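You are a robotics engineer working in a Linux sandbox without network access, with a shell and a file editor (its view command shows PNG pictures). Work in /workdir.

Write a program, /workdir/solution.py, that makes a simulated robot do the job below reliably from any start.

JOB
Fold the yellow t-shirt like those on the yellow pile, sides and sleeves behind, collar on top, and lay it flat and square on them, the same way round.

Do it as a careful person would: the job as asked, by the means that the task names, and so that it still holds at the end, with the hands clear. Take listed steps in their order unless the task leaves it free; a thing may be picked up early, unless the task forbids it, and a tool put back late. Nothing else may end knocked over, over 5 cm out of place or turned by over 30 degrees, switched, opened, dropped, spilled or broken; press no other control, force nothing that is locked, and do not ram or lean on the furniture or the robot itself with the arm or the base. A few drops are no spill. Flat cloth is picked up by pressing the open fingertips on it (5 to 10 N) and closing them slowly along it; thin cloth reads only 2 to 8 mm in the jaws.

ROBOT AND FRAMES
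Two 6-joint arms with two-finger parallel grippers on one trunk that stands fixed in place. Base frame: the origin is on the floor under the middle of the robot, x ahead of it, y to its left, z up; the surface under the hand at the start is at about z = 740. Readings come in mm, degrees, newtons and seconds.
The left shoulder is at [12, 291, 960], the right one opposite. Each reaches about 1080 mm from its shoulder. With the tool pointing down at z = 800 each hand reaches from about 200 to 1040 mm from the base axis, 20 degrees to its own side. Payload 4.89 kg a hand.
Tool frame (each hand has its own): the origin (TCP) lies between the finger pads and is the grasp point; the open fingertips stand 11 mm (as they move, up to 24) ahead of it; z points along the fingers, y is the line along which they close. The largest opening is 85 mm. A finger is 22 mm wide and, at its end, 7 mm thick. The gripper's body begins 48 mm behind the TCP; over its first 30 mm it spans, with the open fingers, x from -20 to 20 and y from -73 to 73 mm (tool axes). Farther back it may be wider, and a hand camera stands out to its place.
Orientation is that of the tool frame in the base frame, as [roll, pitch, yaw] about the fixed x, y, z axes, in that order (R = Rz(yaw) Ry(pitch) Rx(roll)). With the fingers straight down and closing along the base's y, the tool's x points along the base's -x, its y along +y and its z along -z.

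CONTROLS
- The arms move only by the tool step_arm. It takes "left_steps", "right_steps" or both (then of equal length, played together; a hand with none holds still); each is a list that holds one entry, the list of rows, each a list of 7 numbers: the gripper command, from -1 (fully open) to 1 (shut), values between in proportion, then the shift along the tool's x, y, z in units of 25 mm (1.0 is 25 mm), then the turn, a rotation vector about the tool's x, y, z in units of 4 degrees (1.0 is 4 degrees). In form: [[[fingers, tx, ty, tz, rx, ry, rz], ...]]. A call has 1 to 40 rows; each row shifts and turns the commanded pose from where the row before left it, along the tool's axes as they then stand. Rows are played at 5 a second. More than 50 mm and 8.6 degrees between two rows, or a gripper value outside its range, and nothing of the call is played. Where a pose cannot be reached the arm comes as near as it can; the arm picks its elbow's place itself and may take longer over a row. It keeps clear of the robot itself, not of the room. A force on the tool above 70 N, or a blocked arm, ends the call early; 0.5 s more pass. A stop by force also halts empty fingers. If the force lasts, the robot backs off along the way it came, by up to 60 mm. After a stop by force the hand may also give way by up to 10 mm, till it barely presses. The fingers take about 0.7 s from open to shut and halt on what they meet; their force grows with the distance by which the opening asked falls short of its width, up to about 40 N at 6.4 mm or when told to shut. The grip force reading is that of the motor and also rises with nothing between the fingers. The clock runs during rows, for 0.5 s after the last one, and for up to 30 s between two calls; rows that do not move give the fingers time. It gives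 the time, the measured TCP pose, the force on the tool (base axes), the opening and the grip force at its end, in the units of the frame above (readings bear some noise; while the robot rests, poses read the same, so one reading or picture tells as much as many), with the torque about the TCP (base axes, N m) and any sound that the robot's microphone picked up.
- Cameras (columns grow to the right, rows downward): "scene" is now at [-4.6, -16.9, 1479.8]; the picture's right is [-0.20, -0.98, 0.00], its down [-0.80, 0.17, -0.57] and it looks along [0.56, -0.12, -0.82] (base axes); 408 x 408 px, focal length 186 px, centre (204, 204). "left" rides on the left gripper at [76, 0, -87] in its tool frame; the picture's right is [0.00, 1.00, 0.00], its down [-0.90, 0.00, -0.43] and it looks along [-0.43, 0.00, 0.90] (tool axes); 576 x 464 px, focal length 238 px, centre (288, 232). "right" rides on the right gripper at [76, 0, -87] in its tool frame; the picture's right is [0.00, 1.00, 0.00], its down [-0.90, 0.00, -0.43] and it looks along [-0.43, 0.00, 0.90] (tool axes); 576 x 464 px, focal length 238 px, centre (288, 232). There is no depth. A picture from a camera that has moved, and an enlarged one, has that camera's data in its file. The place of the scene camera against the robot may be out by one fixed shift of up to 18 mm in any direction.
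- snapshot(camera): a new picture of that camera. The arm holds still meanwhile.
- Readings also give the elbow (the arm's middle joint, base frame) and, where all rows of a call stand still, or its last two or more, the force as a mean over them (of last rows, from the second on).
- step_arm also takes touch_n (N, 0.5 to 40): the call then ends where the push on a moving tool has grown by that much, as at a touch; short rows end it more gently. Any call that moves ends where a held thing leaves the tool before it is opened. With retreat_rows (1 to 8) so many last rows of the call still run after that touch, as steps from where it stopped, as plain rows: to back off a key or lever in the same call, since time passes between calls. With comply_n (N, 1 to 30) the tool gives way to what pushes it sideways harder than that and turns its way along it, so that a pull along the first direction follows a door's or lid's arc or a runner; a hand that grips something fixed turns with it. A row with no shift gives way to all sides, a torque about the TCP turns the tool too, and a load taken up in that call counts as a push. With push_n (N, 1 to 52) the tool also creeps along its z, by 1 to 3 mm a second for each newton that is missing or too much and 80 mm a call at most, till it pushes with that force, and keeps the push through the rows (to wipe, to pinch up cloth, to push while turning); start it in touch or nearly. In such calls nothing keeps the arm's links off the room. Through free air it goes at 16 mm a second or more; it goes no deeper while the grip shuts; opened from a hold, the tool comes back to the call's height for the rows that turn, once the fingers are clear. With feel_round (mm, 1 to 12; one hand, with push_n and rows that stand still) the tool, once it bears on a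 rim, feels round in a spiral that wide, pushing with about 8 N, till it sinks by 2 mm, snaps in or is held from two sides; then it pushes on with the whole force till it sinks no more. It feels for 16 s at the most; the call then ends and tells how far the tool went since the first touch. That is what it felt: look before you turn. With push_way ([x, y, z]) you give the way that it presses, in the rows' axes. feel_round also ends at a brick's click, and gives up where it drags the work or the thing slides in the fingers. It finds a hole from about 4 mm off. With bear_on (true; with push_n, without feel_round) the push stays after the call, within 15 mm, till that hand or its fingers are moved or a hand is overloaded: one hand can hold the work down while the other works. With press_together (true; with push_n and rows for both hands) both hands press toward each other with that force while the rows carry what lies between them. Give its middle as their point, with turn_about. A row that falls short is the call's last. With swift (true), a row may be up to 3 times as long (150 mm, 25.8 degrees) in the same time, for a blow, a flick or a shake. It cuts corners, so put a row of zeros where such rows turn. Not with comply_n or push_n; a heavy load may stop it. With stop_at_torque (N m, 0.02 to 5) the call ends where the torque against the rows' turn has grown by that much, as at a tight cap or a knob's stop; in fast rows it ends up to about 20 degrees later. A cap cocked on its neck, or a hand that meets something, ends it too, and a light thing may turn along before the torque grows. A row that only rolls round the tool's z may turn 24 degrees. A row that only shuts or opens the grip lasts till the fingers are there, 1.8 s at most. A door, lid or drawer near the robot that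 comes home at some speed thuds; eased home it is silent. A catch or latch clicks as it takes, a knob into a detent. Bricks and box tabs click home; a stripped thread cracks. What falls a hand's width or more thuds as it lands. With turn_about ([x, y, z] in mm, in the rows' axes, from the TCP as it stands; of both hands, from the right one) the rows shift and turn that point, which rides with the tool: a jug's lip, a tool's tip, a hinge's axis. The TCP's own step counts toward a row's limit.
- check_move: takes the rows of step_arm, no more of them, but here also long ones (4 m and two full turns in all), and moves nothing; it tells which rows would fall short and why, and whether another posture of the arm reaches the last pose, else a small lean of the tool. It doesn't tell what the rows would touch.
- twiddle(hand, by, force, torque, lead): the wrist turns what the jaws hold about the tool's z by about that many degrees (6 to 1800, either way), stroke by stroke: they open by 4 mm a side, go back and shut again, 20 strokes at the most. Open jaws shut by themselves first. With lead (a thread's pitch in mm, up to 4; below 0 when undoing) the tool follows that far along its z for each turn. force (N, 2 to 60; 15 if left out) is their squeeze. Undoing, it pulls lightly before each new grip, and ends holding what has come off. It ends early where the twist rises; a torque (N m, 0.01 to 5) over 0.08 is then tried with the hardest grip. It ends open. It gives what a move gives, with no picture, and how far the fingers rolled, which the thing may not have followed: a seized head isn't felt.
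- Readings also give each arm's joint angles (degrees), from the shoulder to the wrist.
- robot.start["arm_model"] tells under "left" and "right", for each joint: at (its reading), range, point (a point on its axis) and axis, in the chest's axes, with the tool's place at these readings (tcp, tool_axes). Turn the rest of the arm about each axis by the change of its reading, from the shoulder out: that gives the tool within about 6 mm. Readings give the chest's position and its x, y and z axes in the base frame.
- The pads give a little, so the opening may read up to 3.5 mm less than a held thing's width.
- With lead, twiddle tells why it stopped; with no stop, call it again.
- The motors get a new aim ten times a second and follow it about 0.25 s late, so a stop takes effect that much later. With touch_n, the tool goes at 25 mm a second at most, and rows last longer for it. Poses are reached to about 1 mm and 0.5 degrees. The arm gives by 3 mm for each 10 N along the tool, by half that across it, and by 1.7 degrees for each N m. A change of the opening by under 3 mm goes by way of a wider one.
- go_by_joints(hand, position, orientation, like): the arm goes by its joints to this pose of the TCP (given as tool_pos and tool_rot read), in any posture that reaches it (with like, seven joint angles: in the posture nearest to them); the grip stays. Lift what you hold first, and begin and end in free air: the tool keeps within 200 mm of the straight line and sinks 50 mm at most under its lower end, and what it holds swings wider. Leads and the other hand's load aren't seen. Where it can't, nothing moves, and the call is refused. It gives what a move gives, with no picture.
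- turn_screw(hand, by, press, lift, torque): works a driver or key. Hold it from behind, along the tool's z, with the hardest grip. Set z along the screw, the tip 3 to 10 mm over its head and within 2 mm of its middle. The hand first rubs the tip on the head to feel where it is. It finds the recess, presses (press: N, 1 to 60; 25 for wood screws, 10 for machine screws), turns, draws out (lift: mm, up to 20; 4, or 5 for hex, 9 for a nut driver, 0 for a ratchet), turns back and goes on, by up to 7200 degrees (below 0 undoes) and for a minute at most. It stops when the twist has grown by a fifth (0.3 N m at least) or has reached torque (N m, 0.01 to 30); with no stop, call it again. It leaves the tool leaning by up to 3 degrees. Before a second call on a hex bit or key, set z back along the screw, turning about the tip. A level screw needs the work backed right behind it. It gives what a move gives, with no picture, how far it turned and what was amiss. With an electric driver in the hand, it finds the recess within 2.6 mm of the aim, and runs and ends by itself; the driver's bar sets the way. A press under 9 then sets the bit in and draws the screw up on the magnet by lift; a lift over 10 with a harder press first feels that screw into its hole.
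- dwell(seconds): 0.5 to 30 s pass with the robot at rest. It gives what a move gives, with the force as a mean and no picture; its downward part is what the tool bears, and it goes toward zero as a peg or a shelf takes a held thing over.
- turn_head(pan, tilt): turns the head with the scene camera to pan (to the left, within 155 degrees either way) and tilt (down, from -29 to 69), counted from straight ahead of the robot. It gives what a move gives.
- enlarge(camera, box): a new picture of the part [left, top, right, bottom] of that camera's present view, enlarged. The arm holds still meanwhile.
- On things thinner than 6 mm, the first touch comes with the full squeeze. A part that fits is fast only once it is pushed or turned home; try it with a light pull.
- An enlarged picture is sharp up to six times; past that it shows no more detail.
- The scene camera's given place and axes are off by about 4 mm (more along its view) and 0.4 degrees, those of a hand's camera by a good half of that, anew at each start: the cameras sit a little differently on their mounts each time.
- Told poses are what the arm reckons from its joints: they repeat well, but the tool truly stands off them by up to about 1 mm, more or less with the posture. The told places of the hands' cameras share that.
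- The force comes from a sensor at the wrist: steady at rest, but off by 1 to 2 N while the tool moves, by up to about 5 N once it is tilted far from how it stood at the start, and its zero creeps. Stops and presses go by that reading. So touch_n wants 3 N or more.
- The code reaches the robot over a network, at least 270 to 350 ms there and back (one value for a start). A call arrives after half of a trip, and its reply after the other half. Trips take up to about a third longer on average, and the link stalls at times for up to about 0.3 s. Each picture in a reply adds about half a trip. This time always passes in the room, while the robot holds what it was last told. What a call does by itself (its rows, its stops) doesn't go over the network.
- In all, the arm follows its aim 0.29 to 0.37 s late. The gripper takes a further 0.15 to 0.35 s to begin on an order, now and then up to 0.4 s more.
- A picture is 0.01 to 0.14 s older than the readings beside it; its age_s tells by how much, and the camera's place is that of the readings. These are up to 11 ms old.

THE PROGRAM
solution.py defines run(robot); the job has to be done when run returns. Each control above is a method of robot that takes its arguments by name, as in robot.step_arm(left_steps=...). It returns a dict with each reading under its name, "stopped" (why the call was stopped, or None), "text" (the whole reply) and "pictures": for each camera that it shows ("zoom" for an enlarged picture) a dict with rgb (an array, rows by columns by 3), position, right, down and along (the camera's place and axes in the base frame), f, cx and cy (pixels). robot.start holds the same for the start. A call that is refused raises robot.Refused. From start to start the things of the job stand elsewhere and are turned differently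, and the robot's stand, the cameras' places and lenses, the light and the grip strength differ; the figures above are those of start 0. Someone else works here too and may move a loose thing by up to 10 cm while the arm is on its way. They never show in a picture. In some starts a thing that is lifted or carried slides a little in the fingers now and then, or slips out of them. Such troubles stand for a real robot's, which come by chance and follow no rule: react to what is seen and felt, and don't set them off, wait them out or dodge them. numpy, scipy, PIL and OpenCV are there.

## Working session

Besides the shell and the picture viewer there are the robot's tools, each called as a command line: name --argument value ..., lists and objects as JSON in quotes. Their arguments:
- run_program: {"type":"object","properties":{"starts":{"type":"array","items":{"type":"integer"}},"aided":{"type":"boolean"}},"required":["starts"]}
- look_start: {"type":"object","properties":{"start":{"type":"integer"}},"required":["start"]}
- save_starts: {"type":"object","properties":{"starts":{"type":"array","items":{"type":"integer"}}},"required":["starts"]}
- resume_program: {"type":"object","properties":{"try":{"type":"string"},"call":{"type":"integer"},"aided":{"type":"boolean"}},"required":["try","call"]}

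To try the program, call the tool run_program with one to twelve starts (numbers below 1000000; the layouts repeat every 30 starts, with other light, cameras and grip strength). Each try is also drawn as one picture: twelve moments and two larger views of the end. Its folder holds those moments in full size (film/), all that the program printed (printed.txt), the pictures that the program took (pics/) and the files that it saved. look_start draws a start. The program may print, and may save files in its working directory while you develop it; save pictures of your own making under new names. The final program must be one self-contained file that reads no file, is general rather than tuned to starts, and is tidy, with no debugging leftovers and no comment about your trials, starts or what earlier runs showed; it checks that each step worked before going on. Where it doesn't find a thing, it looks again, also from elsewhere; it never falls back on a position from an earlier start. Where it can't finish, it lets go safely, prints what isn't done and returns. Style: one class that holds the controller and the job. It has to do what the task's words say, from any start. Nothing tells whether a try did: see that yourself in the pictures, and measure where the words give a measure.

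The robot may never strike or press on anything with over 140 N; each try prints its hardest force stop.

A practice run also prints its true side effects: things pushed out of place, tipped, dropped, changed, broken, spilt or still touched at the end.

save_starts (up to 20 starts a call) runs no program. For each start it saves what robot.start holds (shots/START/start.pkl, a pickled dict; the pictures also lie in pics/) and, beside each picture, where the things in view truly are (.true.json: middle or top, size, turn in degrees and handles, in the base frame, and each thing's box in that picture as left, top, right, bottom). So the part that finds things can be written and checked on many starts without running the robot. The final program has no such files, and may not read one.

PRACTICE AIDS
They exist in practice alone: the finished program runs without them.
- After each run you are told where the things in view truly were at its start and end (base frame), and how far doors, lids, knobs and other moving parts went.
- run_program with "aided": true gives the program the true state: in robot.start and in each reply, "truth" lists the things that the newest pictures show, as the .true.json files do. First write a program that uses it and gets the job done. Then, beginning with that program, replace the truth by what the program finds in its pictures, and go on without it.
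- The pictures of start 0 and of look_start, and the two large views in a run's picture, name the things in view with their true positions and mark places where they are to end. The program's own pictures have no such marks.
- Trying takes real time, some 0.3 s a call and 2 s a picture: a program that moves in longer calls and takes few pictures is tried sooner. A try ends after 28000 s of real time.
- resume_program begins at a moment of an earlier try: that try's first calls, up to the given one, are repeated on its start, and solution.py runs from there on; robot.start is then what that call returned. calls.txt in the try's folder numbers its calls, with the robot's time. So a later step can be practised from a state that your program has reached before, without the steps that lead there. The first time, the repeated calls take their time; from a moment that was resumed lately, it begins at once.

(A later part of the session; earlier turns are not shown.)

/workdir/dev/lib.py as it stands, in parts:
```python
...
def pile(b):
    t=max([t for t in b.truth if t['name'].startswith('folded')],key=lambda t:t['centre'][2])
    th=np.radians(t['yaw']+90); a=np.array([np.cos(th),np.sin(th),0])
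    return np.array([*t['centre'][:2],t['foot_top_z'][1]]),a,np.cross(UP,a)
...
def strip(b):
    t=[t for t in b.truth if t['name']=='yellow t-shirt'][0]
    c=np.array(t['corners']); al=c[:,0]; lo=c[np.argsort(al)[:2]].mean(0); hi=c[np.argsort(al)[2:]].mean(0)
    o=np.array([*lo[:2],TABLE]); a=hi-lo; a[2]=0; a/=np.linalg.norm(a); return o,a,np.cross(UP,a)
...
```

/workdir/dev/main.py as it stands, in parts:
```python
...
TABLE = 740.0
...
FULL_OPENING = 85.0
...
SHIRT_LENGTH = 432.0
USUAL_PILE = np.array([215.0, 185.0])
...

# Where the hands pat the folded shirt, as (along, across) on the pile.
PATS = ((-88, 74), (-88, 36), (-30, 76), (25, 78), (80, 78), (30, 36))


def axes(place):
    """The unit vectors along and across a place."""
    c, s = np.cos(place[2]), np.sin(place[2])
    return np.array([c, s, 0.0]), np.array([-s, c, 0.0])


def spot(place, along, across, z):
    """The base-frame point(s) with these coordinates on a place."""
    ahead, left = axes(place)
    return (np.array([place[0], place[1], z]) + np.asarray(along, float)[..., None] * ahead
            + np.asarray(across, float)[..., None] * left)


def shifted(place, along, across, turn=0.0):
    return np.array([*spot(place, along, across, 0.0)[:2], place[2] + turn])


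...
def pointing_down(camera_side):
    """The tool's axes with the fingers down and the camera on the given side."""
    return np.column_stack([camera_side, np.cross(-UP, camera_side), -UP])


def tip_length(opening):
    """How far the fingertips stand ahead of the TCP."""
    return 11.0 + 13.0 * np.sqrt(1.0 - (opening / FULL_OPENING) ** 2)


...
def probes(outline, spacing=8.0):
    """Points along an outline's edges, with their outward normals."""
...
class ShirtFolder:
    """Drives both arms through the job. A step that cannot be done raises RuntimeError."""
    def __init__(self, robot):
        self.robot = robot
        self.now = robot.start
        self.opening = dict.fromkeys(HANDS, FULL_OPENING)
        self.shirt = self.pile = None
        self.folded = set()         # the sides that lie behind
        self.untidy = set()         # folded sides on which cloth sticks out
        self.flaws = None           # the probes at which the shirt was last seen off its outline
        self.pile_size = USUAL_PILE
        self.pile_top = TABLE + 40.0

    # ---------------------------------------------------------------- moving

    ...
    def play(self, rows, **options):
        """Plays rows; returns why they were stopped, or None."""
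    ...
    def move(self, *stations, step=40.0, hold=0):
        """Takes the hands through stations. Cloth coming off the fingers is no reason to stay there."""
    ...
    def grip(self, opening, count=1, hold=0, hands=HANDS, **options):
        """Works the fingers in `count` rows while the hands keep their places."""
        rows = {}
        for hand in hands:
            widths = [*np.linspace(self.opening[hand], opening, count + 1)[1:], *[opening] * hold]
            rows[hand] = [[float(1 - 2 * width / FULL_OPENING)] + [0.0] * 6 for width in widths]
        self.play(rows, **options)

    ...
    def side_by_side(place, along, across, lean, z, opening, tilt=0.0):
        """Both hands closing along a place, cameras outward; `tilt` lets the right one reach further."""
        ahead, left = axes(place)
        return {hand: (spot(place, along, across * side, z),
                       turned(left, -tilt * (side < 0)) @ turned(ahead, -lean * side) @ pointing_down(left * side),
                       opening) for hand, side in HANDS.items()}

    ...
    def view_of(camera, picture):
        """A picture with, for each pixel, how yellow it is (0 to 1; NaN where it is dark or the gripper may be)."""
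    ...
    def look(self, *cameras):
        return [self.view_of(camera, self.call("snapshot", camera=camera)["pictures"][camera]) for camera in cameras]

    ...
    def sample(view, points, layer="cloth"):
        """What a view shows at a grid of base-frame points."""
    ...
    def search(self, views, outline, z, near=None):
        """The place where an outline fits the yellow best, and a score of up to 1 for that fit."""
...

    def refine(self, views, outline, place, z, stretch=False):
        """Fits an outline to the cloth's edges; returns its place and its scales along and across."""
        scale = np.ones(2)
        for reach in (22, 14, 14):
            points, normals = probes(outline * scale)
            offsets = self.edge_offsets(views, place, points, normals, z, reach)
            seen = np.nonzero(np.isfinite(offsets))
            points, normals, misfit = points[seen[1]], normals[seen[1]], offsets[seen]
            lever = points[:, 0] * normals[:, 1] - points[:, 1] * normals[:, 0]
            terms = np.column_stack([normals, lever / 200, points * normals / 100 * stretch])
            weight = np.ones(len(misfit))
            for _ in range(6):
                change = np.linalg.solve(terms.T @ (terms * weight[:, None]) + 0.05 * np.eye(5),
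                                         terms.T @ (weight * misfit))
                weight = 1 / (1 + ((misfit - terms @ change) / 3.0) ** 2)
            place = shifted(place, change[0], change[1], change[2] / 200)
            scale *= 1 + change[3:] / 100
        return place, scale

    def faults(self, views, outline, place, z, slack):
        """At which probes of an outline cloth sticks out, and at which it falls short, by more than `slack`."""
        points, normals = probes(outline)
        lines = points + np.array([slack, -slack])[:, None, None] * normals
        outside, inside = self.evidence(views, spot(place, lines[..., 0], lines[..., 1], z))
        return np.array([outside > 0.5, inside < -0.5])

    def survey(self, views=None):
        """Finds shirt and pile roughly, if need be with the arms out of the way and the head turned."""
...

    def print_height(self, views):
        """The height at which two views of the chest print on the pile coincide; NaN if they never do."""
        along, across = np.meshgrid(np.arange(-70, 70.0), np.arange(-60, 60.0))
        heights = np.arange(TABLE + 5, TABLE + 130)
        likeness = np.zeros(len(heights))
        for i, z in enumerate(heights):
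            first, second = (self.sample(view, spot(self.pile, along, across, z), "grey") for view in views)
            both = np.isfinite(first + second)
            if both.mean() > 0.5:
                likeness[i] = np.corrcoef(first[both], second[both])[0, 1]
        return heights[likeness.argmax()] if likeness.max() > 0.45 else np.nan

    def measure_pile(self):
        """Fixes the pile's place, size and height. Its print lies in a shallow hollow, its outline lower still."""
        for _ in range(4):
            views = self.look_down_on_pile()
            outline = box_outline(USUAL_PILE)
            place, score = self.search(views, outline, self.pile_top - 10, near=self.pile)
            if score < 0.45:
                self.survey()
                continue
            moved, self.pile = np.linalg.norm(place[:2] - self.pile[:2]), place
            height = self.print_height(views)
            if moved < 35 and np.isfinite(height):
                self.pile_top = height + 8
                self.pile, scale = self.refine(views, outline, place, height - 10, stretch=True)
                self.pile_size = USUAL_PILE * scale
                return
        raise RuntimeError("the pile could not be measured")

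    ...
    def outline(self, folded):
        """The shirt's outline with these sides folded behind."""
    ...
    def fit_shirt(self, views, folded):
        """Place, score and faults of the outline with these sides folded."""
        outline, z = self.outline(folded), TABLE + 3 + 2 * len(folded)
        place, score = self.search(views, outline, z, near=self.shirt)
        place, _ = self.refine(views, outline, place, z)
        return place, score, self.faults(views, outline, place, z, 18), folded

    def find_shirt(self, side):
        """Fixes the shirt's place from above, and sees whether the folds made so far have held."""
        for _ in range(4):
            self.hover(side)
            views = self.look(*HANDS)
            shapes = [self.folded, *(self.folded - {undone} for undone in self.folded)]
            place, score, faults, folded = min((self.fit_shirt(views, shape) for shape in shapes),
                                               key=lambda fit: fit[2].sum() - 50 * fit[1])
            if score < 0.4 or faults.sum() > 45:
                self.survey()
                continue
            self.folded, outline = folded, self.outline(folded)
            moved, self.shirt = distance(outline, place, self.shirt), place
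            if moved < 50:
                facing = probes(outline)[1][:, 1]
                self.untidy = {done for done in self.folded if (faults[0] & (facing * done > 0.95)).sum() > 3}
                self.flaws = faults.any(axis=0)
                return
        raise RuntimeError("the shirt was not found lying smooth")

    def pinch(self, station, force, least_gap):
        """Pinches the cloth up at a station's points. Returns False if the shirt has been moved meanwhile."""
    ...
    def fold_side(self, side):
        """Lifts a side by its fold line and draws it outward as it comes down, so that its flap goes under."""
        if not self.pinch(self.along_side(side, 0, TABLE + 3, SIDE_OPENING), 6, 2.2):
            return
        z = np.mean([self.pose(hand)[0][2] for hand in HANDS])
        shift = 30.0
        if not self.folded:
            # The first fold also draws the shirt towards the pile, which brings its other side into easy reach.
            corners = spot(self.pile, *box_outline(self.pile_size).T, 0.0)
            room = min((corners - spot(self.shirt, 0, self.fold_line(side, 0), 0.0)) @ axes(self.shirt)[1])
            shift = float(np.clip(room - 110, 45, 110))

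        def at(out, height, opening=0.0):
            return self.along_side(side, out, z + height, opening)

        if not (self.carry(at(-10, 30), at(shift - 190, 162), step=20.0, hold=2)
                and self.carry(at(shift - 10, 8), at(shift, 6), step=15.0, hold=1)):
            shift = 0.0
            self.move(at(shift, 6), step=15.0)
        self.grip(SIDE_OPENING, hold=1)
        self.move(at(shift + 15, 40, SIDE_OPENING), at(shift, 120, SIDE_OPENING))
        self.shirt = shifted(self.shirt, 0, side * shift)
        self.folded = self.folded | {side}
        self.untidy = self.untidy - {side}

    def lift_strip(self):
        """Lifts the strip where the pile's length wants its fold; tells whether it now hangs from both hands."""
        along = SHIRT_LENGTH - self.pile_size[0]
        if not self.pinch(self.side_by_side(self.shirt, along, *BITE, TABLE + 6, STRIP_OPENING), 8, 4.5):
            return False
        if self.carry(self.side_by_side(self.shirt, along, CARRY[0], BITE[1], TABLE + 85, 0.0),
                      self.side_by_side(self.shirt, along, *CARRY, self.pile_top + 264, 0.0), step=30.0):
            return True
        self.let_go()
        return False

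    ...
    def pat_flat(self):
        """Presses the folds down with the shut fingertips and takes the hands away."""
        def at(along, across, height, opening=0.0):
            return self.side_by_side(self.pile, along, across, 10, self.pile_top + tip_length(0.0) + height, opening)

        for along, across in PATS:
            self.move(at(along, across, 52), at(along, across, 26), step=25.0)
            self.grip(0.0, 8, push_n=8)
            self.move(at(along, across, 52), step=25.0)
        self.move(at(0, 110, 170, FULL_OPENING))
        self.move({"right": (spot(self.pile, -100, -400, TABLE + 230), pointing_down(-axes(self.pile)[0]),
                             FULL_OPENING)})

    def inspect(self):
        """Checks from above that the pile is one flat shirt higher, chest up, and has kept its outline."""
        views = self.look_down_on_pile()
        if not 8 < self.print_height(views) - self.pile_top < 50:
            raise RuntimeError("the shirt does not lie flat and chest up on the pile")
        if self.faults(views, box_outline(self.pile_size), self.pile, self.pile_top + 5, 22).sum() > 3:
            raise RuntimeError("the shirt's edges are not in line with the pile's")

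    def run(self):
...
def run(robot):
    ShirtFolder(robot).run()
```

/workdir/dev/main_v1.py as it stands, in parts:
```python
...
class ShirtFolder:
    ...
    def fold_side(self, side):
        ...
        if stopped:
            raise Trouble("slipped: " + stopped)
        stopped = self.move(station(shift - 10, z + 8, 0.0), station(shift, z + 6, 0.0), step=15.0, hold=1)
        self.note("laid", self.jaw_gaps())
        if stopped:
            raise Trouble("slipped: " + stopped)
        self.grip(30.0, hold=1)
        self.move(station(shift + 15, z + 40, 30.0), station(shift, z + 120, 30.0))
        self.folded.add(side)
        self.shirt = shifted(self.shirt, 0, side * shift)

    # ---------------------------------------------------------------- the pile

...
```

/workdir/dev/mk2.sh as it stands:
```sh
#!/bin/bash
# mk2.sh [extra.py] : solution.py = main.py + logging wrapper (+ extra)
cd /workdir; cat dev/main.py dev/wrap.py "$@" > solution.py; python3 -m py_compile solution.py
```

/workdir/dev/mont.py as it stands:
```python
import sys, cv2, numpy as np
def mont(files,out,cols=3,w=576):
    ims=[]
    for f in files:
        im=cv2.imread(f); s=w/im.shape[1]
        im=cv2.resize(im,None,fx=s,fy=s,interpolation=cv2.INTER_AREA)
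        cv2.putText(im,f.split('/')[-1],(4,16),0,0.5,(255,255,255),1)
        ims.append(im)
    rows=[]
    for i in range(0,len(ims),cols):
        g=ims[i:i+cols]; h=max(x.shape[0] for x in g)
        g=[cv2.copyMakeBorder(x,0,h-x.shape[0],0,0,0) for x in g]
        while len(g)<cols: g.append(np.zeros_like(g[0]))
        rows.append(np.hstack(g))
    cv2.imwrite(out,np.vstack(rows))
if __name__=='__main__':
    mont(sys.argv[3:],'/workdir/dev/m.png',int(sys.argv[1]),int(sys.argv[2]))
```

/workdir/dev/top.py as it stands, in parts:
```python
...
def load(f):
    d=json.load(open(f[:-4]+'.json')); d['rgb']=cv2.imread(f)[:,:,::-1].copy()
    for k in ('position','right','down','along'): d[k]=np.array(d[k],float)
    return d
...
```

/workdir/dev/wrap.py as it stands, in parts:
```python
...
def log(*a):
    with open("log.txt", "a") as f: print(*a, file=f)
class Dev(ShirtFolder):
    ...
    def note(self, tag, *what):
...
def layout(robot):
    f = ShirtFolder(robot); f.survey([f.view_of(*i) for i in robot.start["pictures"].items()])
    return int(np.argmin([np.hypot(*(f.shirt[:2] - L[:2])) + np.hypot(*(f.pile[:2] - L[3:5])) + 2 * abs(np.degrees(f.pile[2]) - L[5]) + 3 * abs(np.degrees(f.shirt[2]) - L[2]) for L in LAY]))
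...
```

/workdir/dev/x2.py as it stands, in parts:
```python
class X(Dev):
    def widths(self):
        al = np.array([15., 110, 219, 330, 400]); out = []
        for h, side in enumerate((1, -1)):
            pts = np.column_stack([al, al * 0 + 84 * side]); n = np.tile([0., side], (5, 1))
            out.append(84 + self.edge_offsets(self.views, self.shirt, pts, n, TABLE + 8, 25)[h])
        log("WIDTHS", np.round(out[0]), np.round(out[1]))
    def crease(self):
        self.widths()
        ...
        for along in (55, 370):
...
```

View /workdir/dev/m.png

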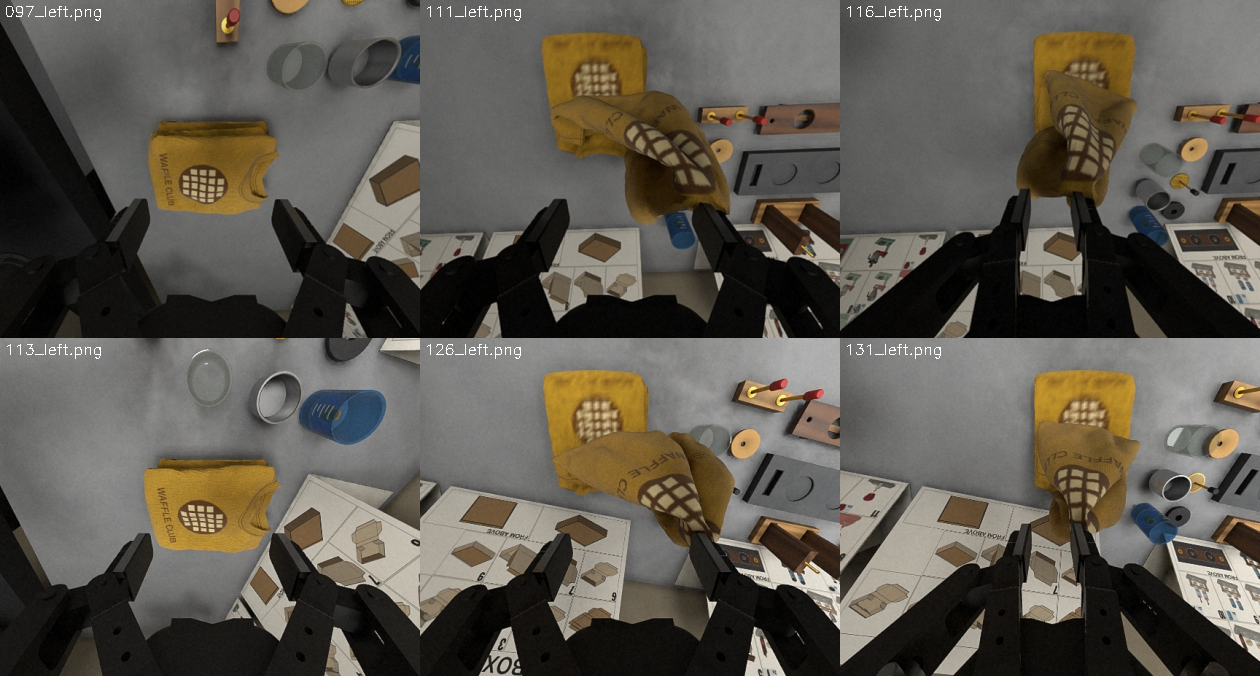

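```bash
cd /workdir && sed -n '/def pat_flat/,/^def run/p' dev/x2.py | head -30; python3 - <<'EOF'
import glob,re
n=0;bad=[]
for f in sorted(glob.glob('/workdir/runs/01[4-9]*/log.txt')):
    L=[l for l in open(f) if l.startswith('   .')]
    for a,b in zip(L,L[1:]):
        if "n8 {'push_n'" in a and ' w0.0' in a:
            F=[int(x) for x in re.findall(r'Fz(-?\d+)',b)]; n+=1
            if max(map(abs,F))>=3: bad.append((f.split('/')[-2],b.split()[0],F))
print(n,bad)
EOF
for s in 66 67 68 70 64; do echo == $s; grep -v -E "^   \." runs/019_start$s/log.txt | grep -v -E "^(SURVEY|PILE|VARIANT|     TRUE|CARRY|REPILE)" | cut -c1-110 | sed -n '3,40p'; done
```

```text
265 [('018_start106', '.66', [-3, 1]), ('018_start106', '.69', [-3, 2]), ('018_start108', '.63', [-4, 2]), ('018_start109', '.66', [-3, 2]), ('019_start61', '.74', [-3, 2]), ('019_start63', '.71', [-3, 3]), ('019_start65', '.98', [10, 0]), ('019_start70', '.76', [-3, 3])]
== 66
PINCH #13 t22.3 True [3.6 3.6]
  fit {1} [292.62 -99.86  -0.01] 0.65 [2 0]
  fit set() [294.66 -98.11  -0.04] 0.41 [ 1 61]
SHIRT #20 t36.8 [292.62 -99.86  -0.01] {1} set()
PINCH #26 t48.7 True [3.6 3.6]
INJECT 6
SLIP #31 t57.0
  fit {1, -1} [301.03 -83.27  -0.08] 0.61 [ 0 40]
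  fit {-1} [ 304.7  -172.91   -0.02] 0.28 [  4 105]
  fit {1} [300.13 -80.4   -0.1 ] 0.33 [ 0 80]
SHIRT #38 t72.1 [301.03 -83.27  -0.07] {1, -1} set()
LETGO #59 t133.9
== 67
INJECT 7
PINCH #13 t21.3 True [3.6 2.9]
  fit {1} [288.26 -39.9   -0.24] 0.55 [33  0]
  fit set() [288.47 -40.66  -0.24] 0.46 [ 1 53]
SHIRT #20 t34.8 [288.26 -39.9   -0.24] {1} {1}
  fit {1} [288.24 -44.02  -0.13] 0.56 [30  2]
  fit set() [288.63 -41.05  -0.24] 0.46 [ 1 50]
SHIRT #23 t38.8 [288.24 -44.02  -0.13] {1} {1}
PINCH #34 t61.8 True [5.2 3.6]
  fit {1} [296.56  -5.63  -0.19] 0.60 [30  0]
  fit set() [296.7   -6.58  -0.19] 0.45 [ 1 53]
SHIRT #41 t75.6 [296.56  -5.62  -0.19] {1} {1}
  fit {1} [296.94  -7.64  -0.11] 0.62 [16  3]
  fit set() [308.61  21.47  -0.62] 0.43 [12 51]
SHIRT #44 t78.5 [296.94  -7.64  -0.11] {1} set()
  fit {1} [296.39  -5.59  -0.19] 0.60 [28  0]
  fit set() [296.6   -6.64  -0.19] 0.43 [12 51]
SHIRT #47 t81.5 [296.39  -5.59  -0.19] {1} {1}
  fit {1} [296.89  -7.68  -0.11] 0.62 [16  2]
  fit set() [299.59   6.64  -0.46] 0.43 [ 0 56]
SHIRT #50 t84.4 [296.89  -7.68  -0.11] {1} set()
  fit {1} [298.68  -6.12  -0.1 ] 0.60 [18  4]
  fit set() [296.57  -6.79  -0.19] 0.43 [12 51]
SHIRT #53 t87.3 [298.68  -6.12  -0.1 ] {1} set()
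PINCH #59 t103.0 True [3.6 3.9]
  fit {1, -1} [290.1  -40.87  -0.11] 0.78 [25  3]
  fit {-1} [295.74 -39.61  -0.12] 0.43 [ 6 77]
  fit {1} [299.74  -4.41  -0.21] 0.45 [ 0 73]
SHIRT #67 t120.9 [290.1  -40.87  -0.11] {1, -1} {1}
LETGO #71 t125.3
== 68
PINCH #13 t25.2 True [3.6 3.6]
  fit {1} [ 285.8  -181.74   -0.04] 0.67 [1 0]
  fit set() [ 286.85 -179.12   -0.05] 0.42 [ 0 62]
SHIRT #20 t39.0 [ 285.8  -181.74   -0.04] {1} set()
INJECT 8
PINCH #26 t50.9 True [4.4 3.6]
  fit {1, -1} [ 279.21 -205.     -0.05] 0.60 [52  0]
  fit {-1} [ 278.99 -244.86   -0.05] 0.54 [ 0 67]
  fit {1} [ 280.38 -205.95   -0.05] 0.54 [ 0 69]
  fit {1, -1} [ 279.78 -204.66   -0.05] 0.61 [52  0]
  fit {-1} [ 278.92 -244.5    -0.05] 0.53 [ 0 67]
  fit {1} [ 280.47 -205.31   -0.05] 0.55 [ 0 69]
  fit {1, -1} [ 279.54 -204.9    -0.05] 0.60 [52  0]
  fit {-1} [ 278.96 -244.84   -0.05] 0.53 [ 0 67]
  fit {1} [ 280.26 -205.57   -0.05] 0.55 [ 0 68]
  fit {1, -1} [ 279.54 -204.79   -0.05] 0.60 [52  0]
  fit {-1} [ 278.84 -244.87   -0.05] 0.53 [ 0 67]
  fit {1} [ 280.46 -205.49   -0.05] 0.55 [ 0 68]
LETGO #70 t130.9
== 70
PINCH #13 t20.7 True [4.4 3.7]
  fit {1} [325.05 -55.15  -0.04] 0.68 [1 0]
  fit set() [325.84 -60.42  -0.04] 0.43 [ 5 47]
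SHIRT #20 t34.4 [325.05 -55.15  -0.04] {1} set()
PINCH #26 t45.9 True [3.  4.1]
  fit {1, -1} [ 319.24 -100.98   -0.02] 0.84 [0 1]
  fit {-1} [319.01 -95.1   -0.03] 0.42 [ 1 79]
  fit {1} [ 319.01 -103.22   -0.01] 0.41 [ 0 75]
SHIRT #34 t63.9 [ 319.24 -100.98   -0.02] {1, -1} set()
PINCH #40 t76.8 True [8.5 8.1]
INJECT 10
SLIP #44 t80.4
LETGO #49 t86.9
  fit {1, -1} [ 371.52 -100.45   -0.03] 0.62 [ 0 33]
  fit {-1} [370.27 -97.67  -0.05] 0.26 [  0 103]
  fit {1} [ 270.81 -101.82   -0.02] 0.25 [  0 106]
  fit {1, -1} [ 369.84 -100.81   -0.03] 0.63 [ 0 33]
  fit {-1} [368.29 -97.61  -0.04] 0.27 [  0 101]
  fit {1} [373.78 -12.18  -0.07] 0.26 [  0 114]
SHIRT #55 t92.1 [ 369.84 -100.81   -0.03] {1, -1} set()
PINCH #61 t106.1 True [10.7 10. ]
RELEASED #70 t121.6
PATTED #91 t162.7
END #104 t186.9
== 64
PINCH #13 t25.5 True [4.2 4.2]
INJECT 4
SLIP #17 t29.8
  fit {1} [ 287.27 -224.14    0.08] 0.63 [7 0]
  fit set() [ 288.77 -222.89    0.06] 0.41 [ 1 62]
SHIRT #23 t39.0 [ 287.27 -224.14    0.08] {1} {1}
  fit {1} [ 286.69 -229.85    0.09] 0.60 [7 1]
  fit set() [ 289.5  -221.12    0.06] 0.42 [ 0 60]
SHIRT #26 t42.2 [ 286.69 -229.85    0.09] {1} {1}
PINCH #32 t58.2 True [2.3 3. ]
  fit {1} [ 284.69 -182.12    0.05] 0.61 [5 1]
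  fit set() [ 286.94 -176.69    0.03] 0.39 [ 1 64]
SHIRT #39 t72.2 [ 284.69 -182.12    0.05] {1} {1}
  fit {1} [ 282.11 -190.21    0.09] 0.58 [1 1]
  fit set() [ 287.58 -175.58    0.03] 0.38 [ 1 65]
SHIRT #42 t75.3 [ 282.11 -190.21    0.09] {1} set()
  fit {1} [ 283.04 -187.13    0.07] 0.61 [4 1]
  fit set() [ 286.87 -176.58    0.03] 0.39 [ 1 64]
SHIRT #45 t78.3 [ 283.04 -187.13    0.07] {1} set()
PINCH #51 t94.2 True [2.3 3.4]
  fit {1, -1} [ 288.4  -216.8     0.07] 0.85 [0 0]
  fit {-1} [ 286.48 -213.15    0.05] 0.43 [ 0 76]
  fit {1} [ 285.48 -223.32    0.09] 0.42 [ 0 76]
SHIRT #59 t112.2 [ 288.4  -216.8     0.07] {1, -1} set()
PINCH #65 t125.5 True [8.7 5.3]
RELEASED #74 t141.8
PATTED #95 t182.4
END #108 t206.8
```

```bash
cd /workdir && for s in 66 67 68 70; do ls runs/019_start$s/pics | grep png | tr '\n' ' ' | sed 's/.png//g; s/_left/l/g; s/_right/r/g; s/_scene/s/g'; echo; done; grep -A1 -E "^(SLIP|LETGO|SHIRT #55|RELEASED)" runs/019_start70/log.txt | grep TRUE | cut -c1-220
```

```text
000l 000r 000s 002l 005l 007l 008r 014l 015r 025l 026r 031l 032r 039l 040r 048l 049r 054l 055r 077l 078r 
000l 000r 000s 002l 004l 007l 008r 013l 014r 024l 025r 027l 028r 033l 034r 051l 052r 054l 055r 058l 059r 061l 062r 065l 066r 071l 072r 083l 084r 088l 089r 
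000l 000r 000s 002l 005l 007l 008r 014l 015r 025l 026r 031l 032r 043l 044r 048s 049l 050r 054l 055r 059s 060l 061r 065l 066r 070s 071l 072r 076l 077r 081s 082l 083r 086l 087r 
000l 000r 000s 002l 004l 007l 008r 013l 014r 024l 025r 030l 031r 042l 043r 048l 049r 054l 055r 060l 061r 064l 065r 067l 068r 073l 074r 081l 082r 087l 113l 126l 128l 
     TRUE own [[57, 3, 2], [74, -48, 1], [297, 31, 5], [299, -71, 1]] neck [[384, -6, 2]] outline [[55, 80, 11], [56, -74, 4], [383, -85, 11], [376, 80, 11]] top 85.0
     TRUE own [[57, 3, 2], [74, -48, 1], [297, 31, 5], [299, -71, 1]] neck [[384, -6, 2]] outline [[55, 80, 10], [57, -75, 14], [383, -86, 11], [376, 81, 10]] top 61.0
     TRUE own [[6, 2, 2], [24, -48, 1], [246, 34, 5], [249, -68, 1]] neck [[333, -2, 2]] outline [[4, 79, 10], [8, -76, 14], [334, -82, 11], [325, 85, 10]] top 61.0
     TRUE own [[36, -42, 1], [50, -62, 1], [-81, 34, 27], [-75, -63, 20]] neck [[1, -3, 33]] outline [[-105, 74, 31], [-98, -80, 24], [108, -64, 2], [70, 52, 21]] top 55.0
```

```bash
cd /workdir && r=runs/019_start; python3 dev/mont.py 4 330 ${r}66/pics/039_left.png ${r}66/pics/040_right.png ${r}66/pics/048_left.png ${r}66/pics/049_right.png ${r}67/pics/024_left.png ${r}67/pics/025_right.png ${r}67/pics/083_left.png ${r}67/pics/084_right.png ${r}68/pics/043_left.png ${r}68/pics/044_right.png ${r}70/pics/067_left.png ${r}70/pics/128_left.png
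```

```text
(no output)
```

View /workdir/dev/m.png

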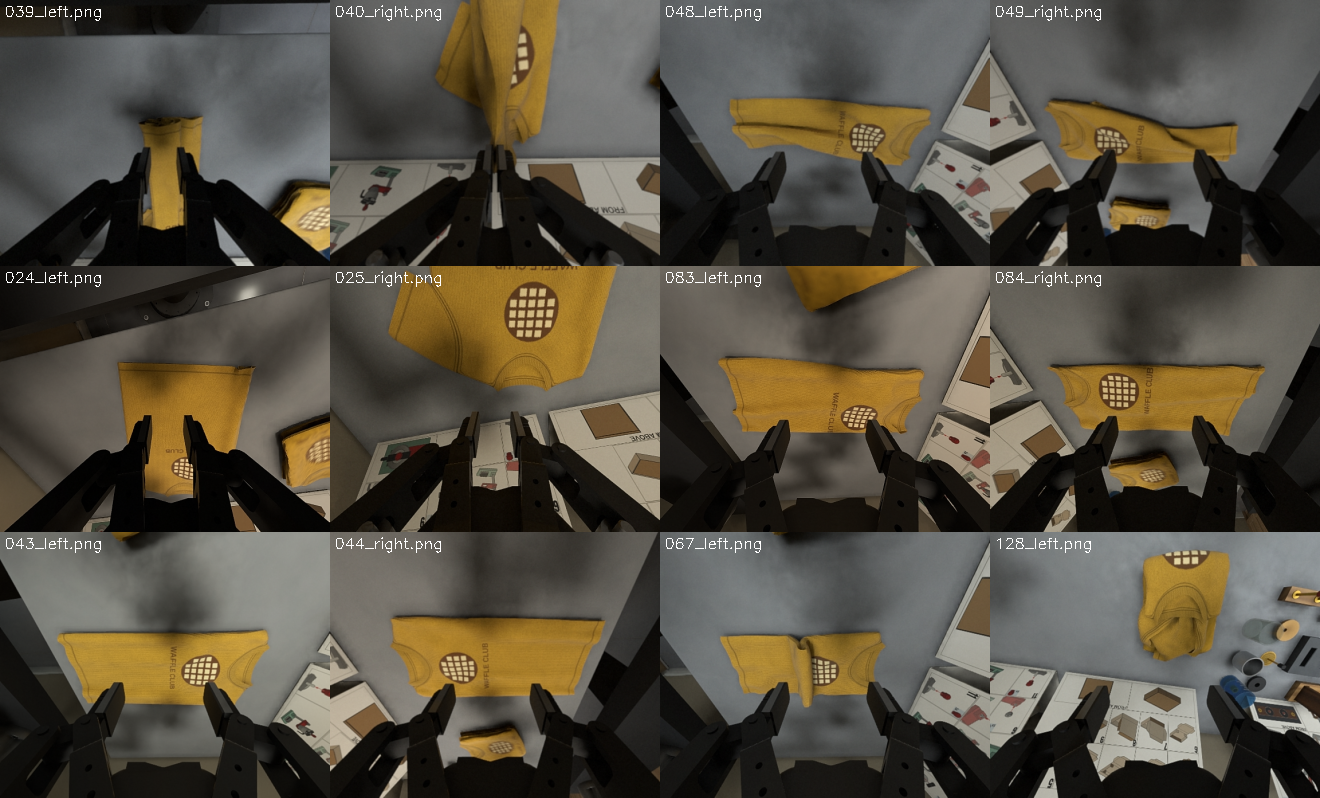

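```bash
cd /workdir/dev
python3 - <<'EOF'
s=open('main.py').read()
def rep(a,b):
    global s
    assert s.count(a)==1,(s.count(a),a); s=s.replace(a,b)
rep('''# Where the hands pat the folded shirt, as (along, across) on the pile.
PATS = ((-88, 74), (-88, 36), (-30, 76), (25, 78), (80, 78), (30, 36))
''','''# Where the hands pat the folded shirt, as (along, across) on the pile.
PATS = ((-78, 74), (-78, 50), (-25, 76), (25, 78), (72, 78))
PAT_OPENING = 24.0
''')
rep('''        self.untidy = set()         # folded sides on which cloth sticks out
''','''        self.untidy = set()         # folded sides on which cloth sticks out
        self.attempts = {1: 0, -1: 0}
''')
rep('''        self.pile_top = TABLE + 40.0
''','''        self.pile_top = TABLE + 40.0
        self.pile_print = None
''')
rep('''    def refine(self, views, outline, place, z, stretch=False):
        """Fits an outline to the cloth's edges; returns its place and its scales along and across."""
        scale = np.ones(2)
        for reach in (22, 14, 14):
''','''    def refine(self, views, outline, place, z, stretch=False, within=22):
        """Fits an outline to the cloth's edges; returns its place and its scales along and across."""
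        scale = np.ones(2)
        for reach in (within, 14, 14):
''')
a=s.index('    def print_height(self, views):'); b=s.index('    def measure_pile(self):')
s=s[:a]+'''    def find_print(self, views):
        """The chest print on top of the pile as (along, across, height); NaN if two views don't agree on one."""
        along, across = np.meshgrid(np.arange(-110, 111.0), np.arange(-90, 91.0))
        middle = (abs(along) < 70) & (abs(across) < 60)
        best, found = 0.45, np.full(3, np.nan)
        for z in np.arange(TABLE + 5, TABLE + 130):
            first, second = (self.sample(view, spot(self.pile, along, across, z), "grey") for view in views)
            both = middle & np.isfinite(first + second)
            likeness = np.corrcoef(first[both], second[both])[0, 1] if both.sum() > middle.sum() / 2 else 0.0
            if likeness > best:
                detail = np.nan_to_num(abs(cv2.GaussianBlur(first, (0, 0), 2) - cv2.GaussianBlur(first, (0, 0), 6)))
                centre = cv2.GaussianBlur(detail, (0, 0), 28, borderType=cv2.BORDER_CONSTANT).argmax()
                best, found = likeness, np.array([along.flat[centre], across.flat[centre], z])
        return found

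'''+s[b:]
rep('''            height = self.print_height(views)
            if moved < 35 and np.isfinite(height):
                self.pile_top = height + 8
                self.pile, scale = self.refine(views, outline, place, height - 10, stretch=True)
                self.pile_size = USUAL_PILE * scale
                return
''','''            height = self.find_print(views)[2]
            if moved < 35 and np.isfinite(height):
                self.pile, scale = self.refine(views, outline, place, height - 10, stretch=True)
                self.pile_size, self.pile_top, self.pile_print = USUAL_PILE * scale, height + 8, self.find_print(views)
                return
''')
rep('''        place, _ = self.refine(views, outline, place, z)
        return place, score, self.faults(views, outline, place, z, 18), folded
''','''        if len(folded) < 2:
            place, _ = self.refine(views, outline, place, z)
        else:
            # The strip's size may be off, so its middle is taken from all four edges.
            place, scale = self.refine(views, outline, place, z, stretch=True, within=110)
            place = shifted(place, (scale[0] - 1) * SHIRT_LENGTH / 2, 0)
        return place, score, self.faults(views, outline, place, z, 20), folded
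''')
rep('''                self.untidy = {done for done in self.folded if (faults[0] & (facing * done > 0.95)).sum() > 3}
''','''                self.untidy |= {done for done in folded
                                if self.attempts[done] < 2 and (faults[0] & (facing * done > 0.95)).sum() > 3}
''')
rep('''        self.folded = self.folded | {side}
        self.untidy = self.untidy - {side}
''','''        self.folded.add(side)
        self.untidy.discard(side)
        self.attempts[side] += 1
''')
rep('''        """Presses the folds down with the shut fingertips and takes the hands away."""
        def at(along, across, height, opening=0.0):
            return self.side_by_side(self.pile, along, across, 10, self.pile_top + tip_length(0.0) + height, opening)

        for along, across in PATS:
            self.move(at(along, across, 52), at(along, across, 26), step=25.0)
            self.grip(0.0, 8, push_n=8)
            self.move(at(along, across, 52), step=25.0)
        self.move(at(0, 110, 170, FULL_OPENING))
''','''        """Presses the folds down with the fingertips and takes the hands away."""
        def at(along, across, height):
            z = self.pile_top + tip_length(PAT_OPENING) + height
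            return self.side_by_side(self.pile, along, across, 10, z, PAT_OPENING)

        for along, across in PATS:
            self.move(at(along, across, 55), at(along, across, 26), step=25.0)
            self.grip(PAT_OPENING, 10, push_n=8)
            self.move(at(along, across, 55), step=25.0)
        self.move(at(0, 110, 170))
''')
rep('''        if not 8 < self.print_height(views) - self.pile_top < 50:
            raise RuntimeError("the shirt does not lie flat and chest up on the pile")
''','''        change = self.find_print(views) - self.pile_print
        if not 15 < change[2] < 55:
            raise RuntimeError("the shirt does not lie flat on the pile")
        if abs(change[:2]).max() > 25:
            raise RuntimeError("the shirt's chest does not lie where those on the pile have theirs")
''')
open('main.py','w').write(s)
EOF
cat > t_print.py <<'EOF'
import sys,glob,re,time,cv2,numpy as np,top
from main import *
from multiprocessing import Pool
def one(run):
    class R: start={}
    f=ShirtFolder(R); V=lambda p:f.view_of(p.split('_')[-1][:-4],top.load(p))
    ls=sorted(glob.glob(run+'/pics/*_left.png')); rs=sorted(glob.glob(run+'/pics/*_right.png'))
    pair=lambda i:[V([l for l in ls if l<rs[i]][-1]),V(rs[i])]
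    f.survey([V(p) for p in sorted(glob.glob(run+'/pics/000_*.png'))])
    f.look_down_on_pile=lambda:[V(ls[1]),V(ls[2])]
    t=time.process_time(); f.measure_pile(); out=run.split('/')[-1]+' %.1fs'%(time.process_time()-t)
    out+=' pile %s change %s'%(f.pile_print,f.find_print([V(ls[-2]),V(ls[-1])])-f.pile_print)
    i={'019_start68':5,'019_start70':9}.get(run.split('/')[-1],5)
    L=[np.array(re.search(r'\[(.*?)\]',l).group(1).split(),float) for l in open(run+'/log.txt') if l.startswith('SHIRT')]
    f.shirt=L[min(2,len(L)-1)]; r=f.fit_shirt(pair(i),{1,-1}); out+=' strip %s %s'%(np.round((r[0]-f.shirt)*(1,1,57),1),r[2].sum(axis=1))
    return out
runs=sorted(r for p in sys.argv[1:] for r in glob.glob(f'/workdir/runs/{p}*')); cv2.setNumThreads(1)
for o in Pool(4).map(one,runs): print(o)
EOF
python3 t_print.py 017_start2 017_start5 018 019_start68 019_start70
```

```text
017_start25 0.9s pile [-26.   3. 776.] change [ 14. -10.  36.] strip [-0.4  0.  -0.1] [0 0]
017_start27 0.9s pile [-27.   3. 777.] change [20. -5. 42.] strip [-0.2 -0.7 -0.1] [0 0]
017_start28 0.9s pile [-27.   3. 773.] change [14.  2. 39.] strip [ 0.1 -0.3 -0. ] [0 0]
017_start29 0.9s pile [-25.   4. 774.] change [ 20. -11.  34.] strip [-0.5  3.8 -0.9] [0 0]
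017_start50 0.9s pile [-25.   4. 771.] change [11. -1. 40.] strip [-0.6 -0.3 -0.1] [0 0]
017_start52 0.9s pile [-27.   4. 773.] change [15. -7. 42.] strip [-0.3  0.5  0. ] [0 0]
017_start53 0.9s pile [-26.   4. 778.] change [ 9. -6. 38.] strip [-1.7  0.  -0. ] [0 0]
018_start100 0.9s pile [-26.   4. 771.] change [18. -5. 42.] strip [-0.7 -0.1  0.3] [0 0]
018_start101 0.8s pile [-27.   4. 771.] change [ 16. -15.  37.] strip [-3.4  0.9 -0.4] [0 0]
018_start102 0.8s pile [-27.   4. 773.] change [15.  0. 38.] strip [-1.4  1.8 -0.2] [0 0]
018_start103 0.9s pile [-27.   4. 774.] change [12.  0. 38.] strip [-0.5 -0.4  0.3] [0 0]
018_start104 0.8s pile [-27.   3. 780.] change [21. -4. 40.] strip [ 3.3 -2.4  0.5] [0 0]
018_start105 0.9s pile [-26.   4. 770.] change [14.  1. 36.] strip [-0.6 -0.   0.1] [0 0]
018_start106 0.8s pile [-27.   4. 775.] change [13. -9. 39.] strip [-1.1  0.5 -0.3] [0 0]
018_start107 0.8s pile [-27.   4. 772.] change [ 21. -10.  40.] strip [-0.4  0.3  0.1] [0 0]
018_start108 0.8s pile [-26.   3. 780.] change [ 12. -12.  39.] strip [ 0.8  1.8 -1.2] [0 0]
018_start109 0.8s pile [-26.   4. 765.] change [14. -6. 36.] strip [-5.3 -0.7 -0.1] [0 0]
018_start110 0.8s pile [-26.   3. 774.] change [11.  0. 31.] strip [-1.9 -0.  -0. ] [0 0]
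018_start111 0.8s pile [-27.   3. 774.] change [ 14. -11.  36.] strip [-0.9  0.1 -0.1] [0 0]
019_start68 0.8s pile [-26.   4. 778.] change [  1.  -8. -10.] strip [ -6.7 -43.3  -0.6] [56  0]
019_start70 0.8s pile [-26.   4. 777.] change [-65.  -8.  36.] strip [ 1.7  2.  -0.8] [ 0 49]
```

```bash
cd /workdir/dev && python3 - <<'EOF'
s=open('main.py').read()
def rep(a,b):
    global s
    assert s.count(a)==1,(s.count(a),a); s=s.replace(a,b)
rep("if score < 0.4 or faults.sum() > 45:","if score < 0.4 or faults.sum() > 70:")
rep("if abs(change[:2]).max() > 25:","if abs(change[:2]).max() > 35:")
rep('''        along = SHIRT_LENGTH - self.pile_size[0]
        if not self.pinch(''','''        if (self.flaws & (abs(probes(self.outline(self.folded))[1][:, 1]) > 0.95)).sum() > 25:
            raise RuntimeError("the sides do not lie straight behind")
        along = SHIRT_LENGTH - self.pile_size[0]
        if not self.pinch(''')
open('main.py','w').write(s)
EOF
cat > x6.py <<'EOF'
class X(Dev):
    """pat variants, with the top after each pat"""
    ncarry = 0; inject = None
    def carry(self, *stations, step, hold=0):
        self.ncarry += 1; plan = self.inject
        if plan and plan[0] == self.ncarry:
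            rows = self.rows(stations, step); self.play({h: r[:plan[2]] for h, r in rows.items()})
            self.grip(25.0, hold=3, hands=[plan[1]]); self.note("slip"); return False
        return super().carry(*stations, step=step, hold=hold)
    def pat_flat(self):
        W, F, pats = [(24.0, 8, PATS), (24.0, 14, PATS), (50.0, 12, ((-65, 74), (-65, 50), (0, 76), (52, 78), (30, 50)))][self.var]
        def at(along, across, height):
            return self.side_by_side(self.pile, along, across, 10, self.pile_top + tip_length(W) + height, W)
        self.look("left"); self.note("released")
        for along, across in pats:
            self.move(at(along, across, 55), at(along, across, 26), step=25.0)
            self.grip(W, 10, push_n=F)
            self.move(at(along, across, 55), step=25.0)
            self.look("left"); self.note("patted")
        self.move(at(0, 110, 170))
        self.move({"right": (spot(self.pile, -100, -400, TABLE + 230), pointing_down(-axes(self.pile)[0]), FULL_OPENING)})
def run(robot):
    x = X(robot); k = layout(robot); x.var = k % 3
    x.inject = {22: (5, "left", 2), 23: (3, "right", 8)}.get(k)
    log("VARIANT", x.var)
    x.run()
EOF
./mk2.sh dev/x6.py; cd ..
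```

```text
(no output)
```

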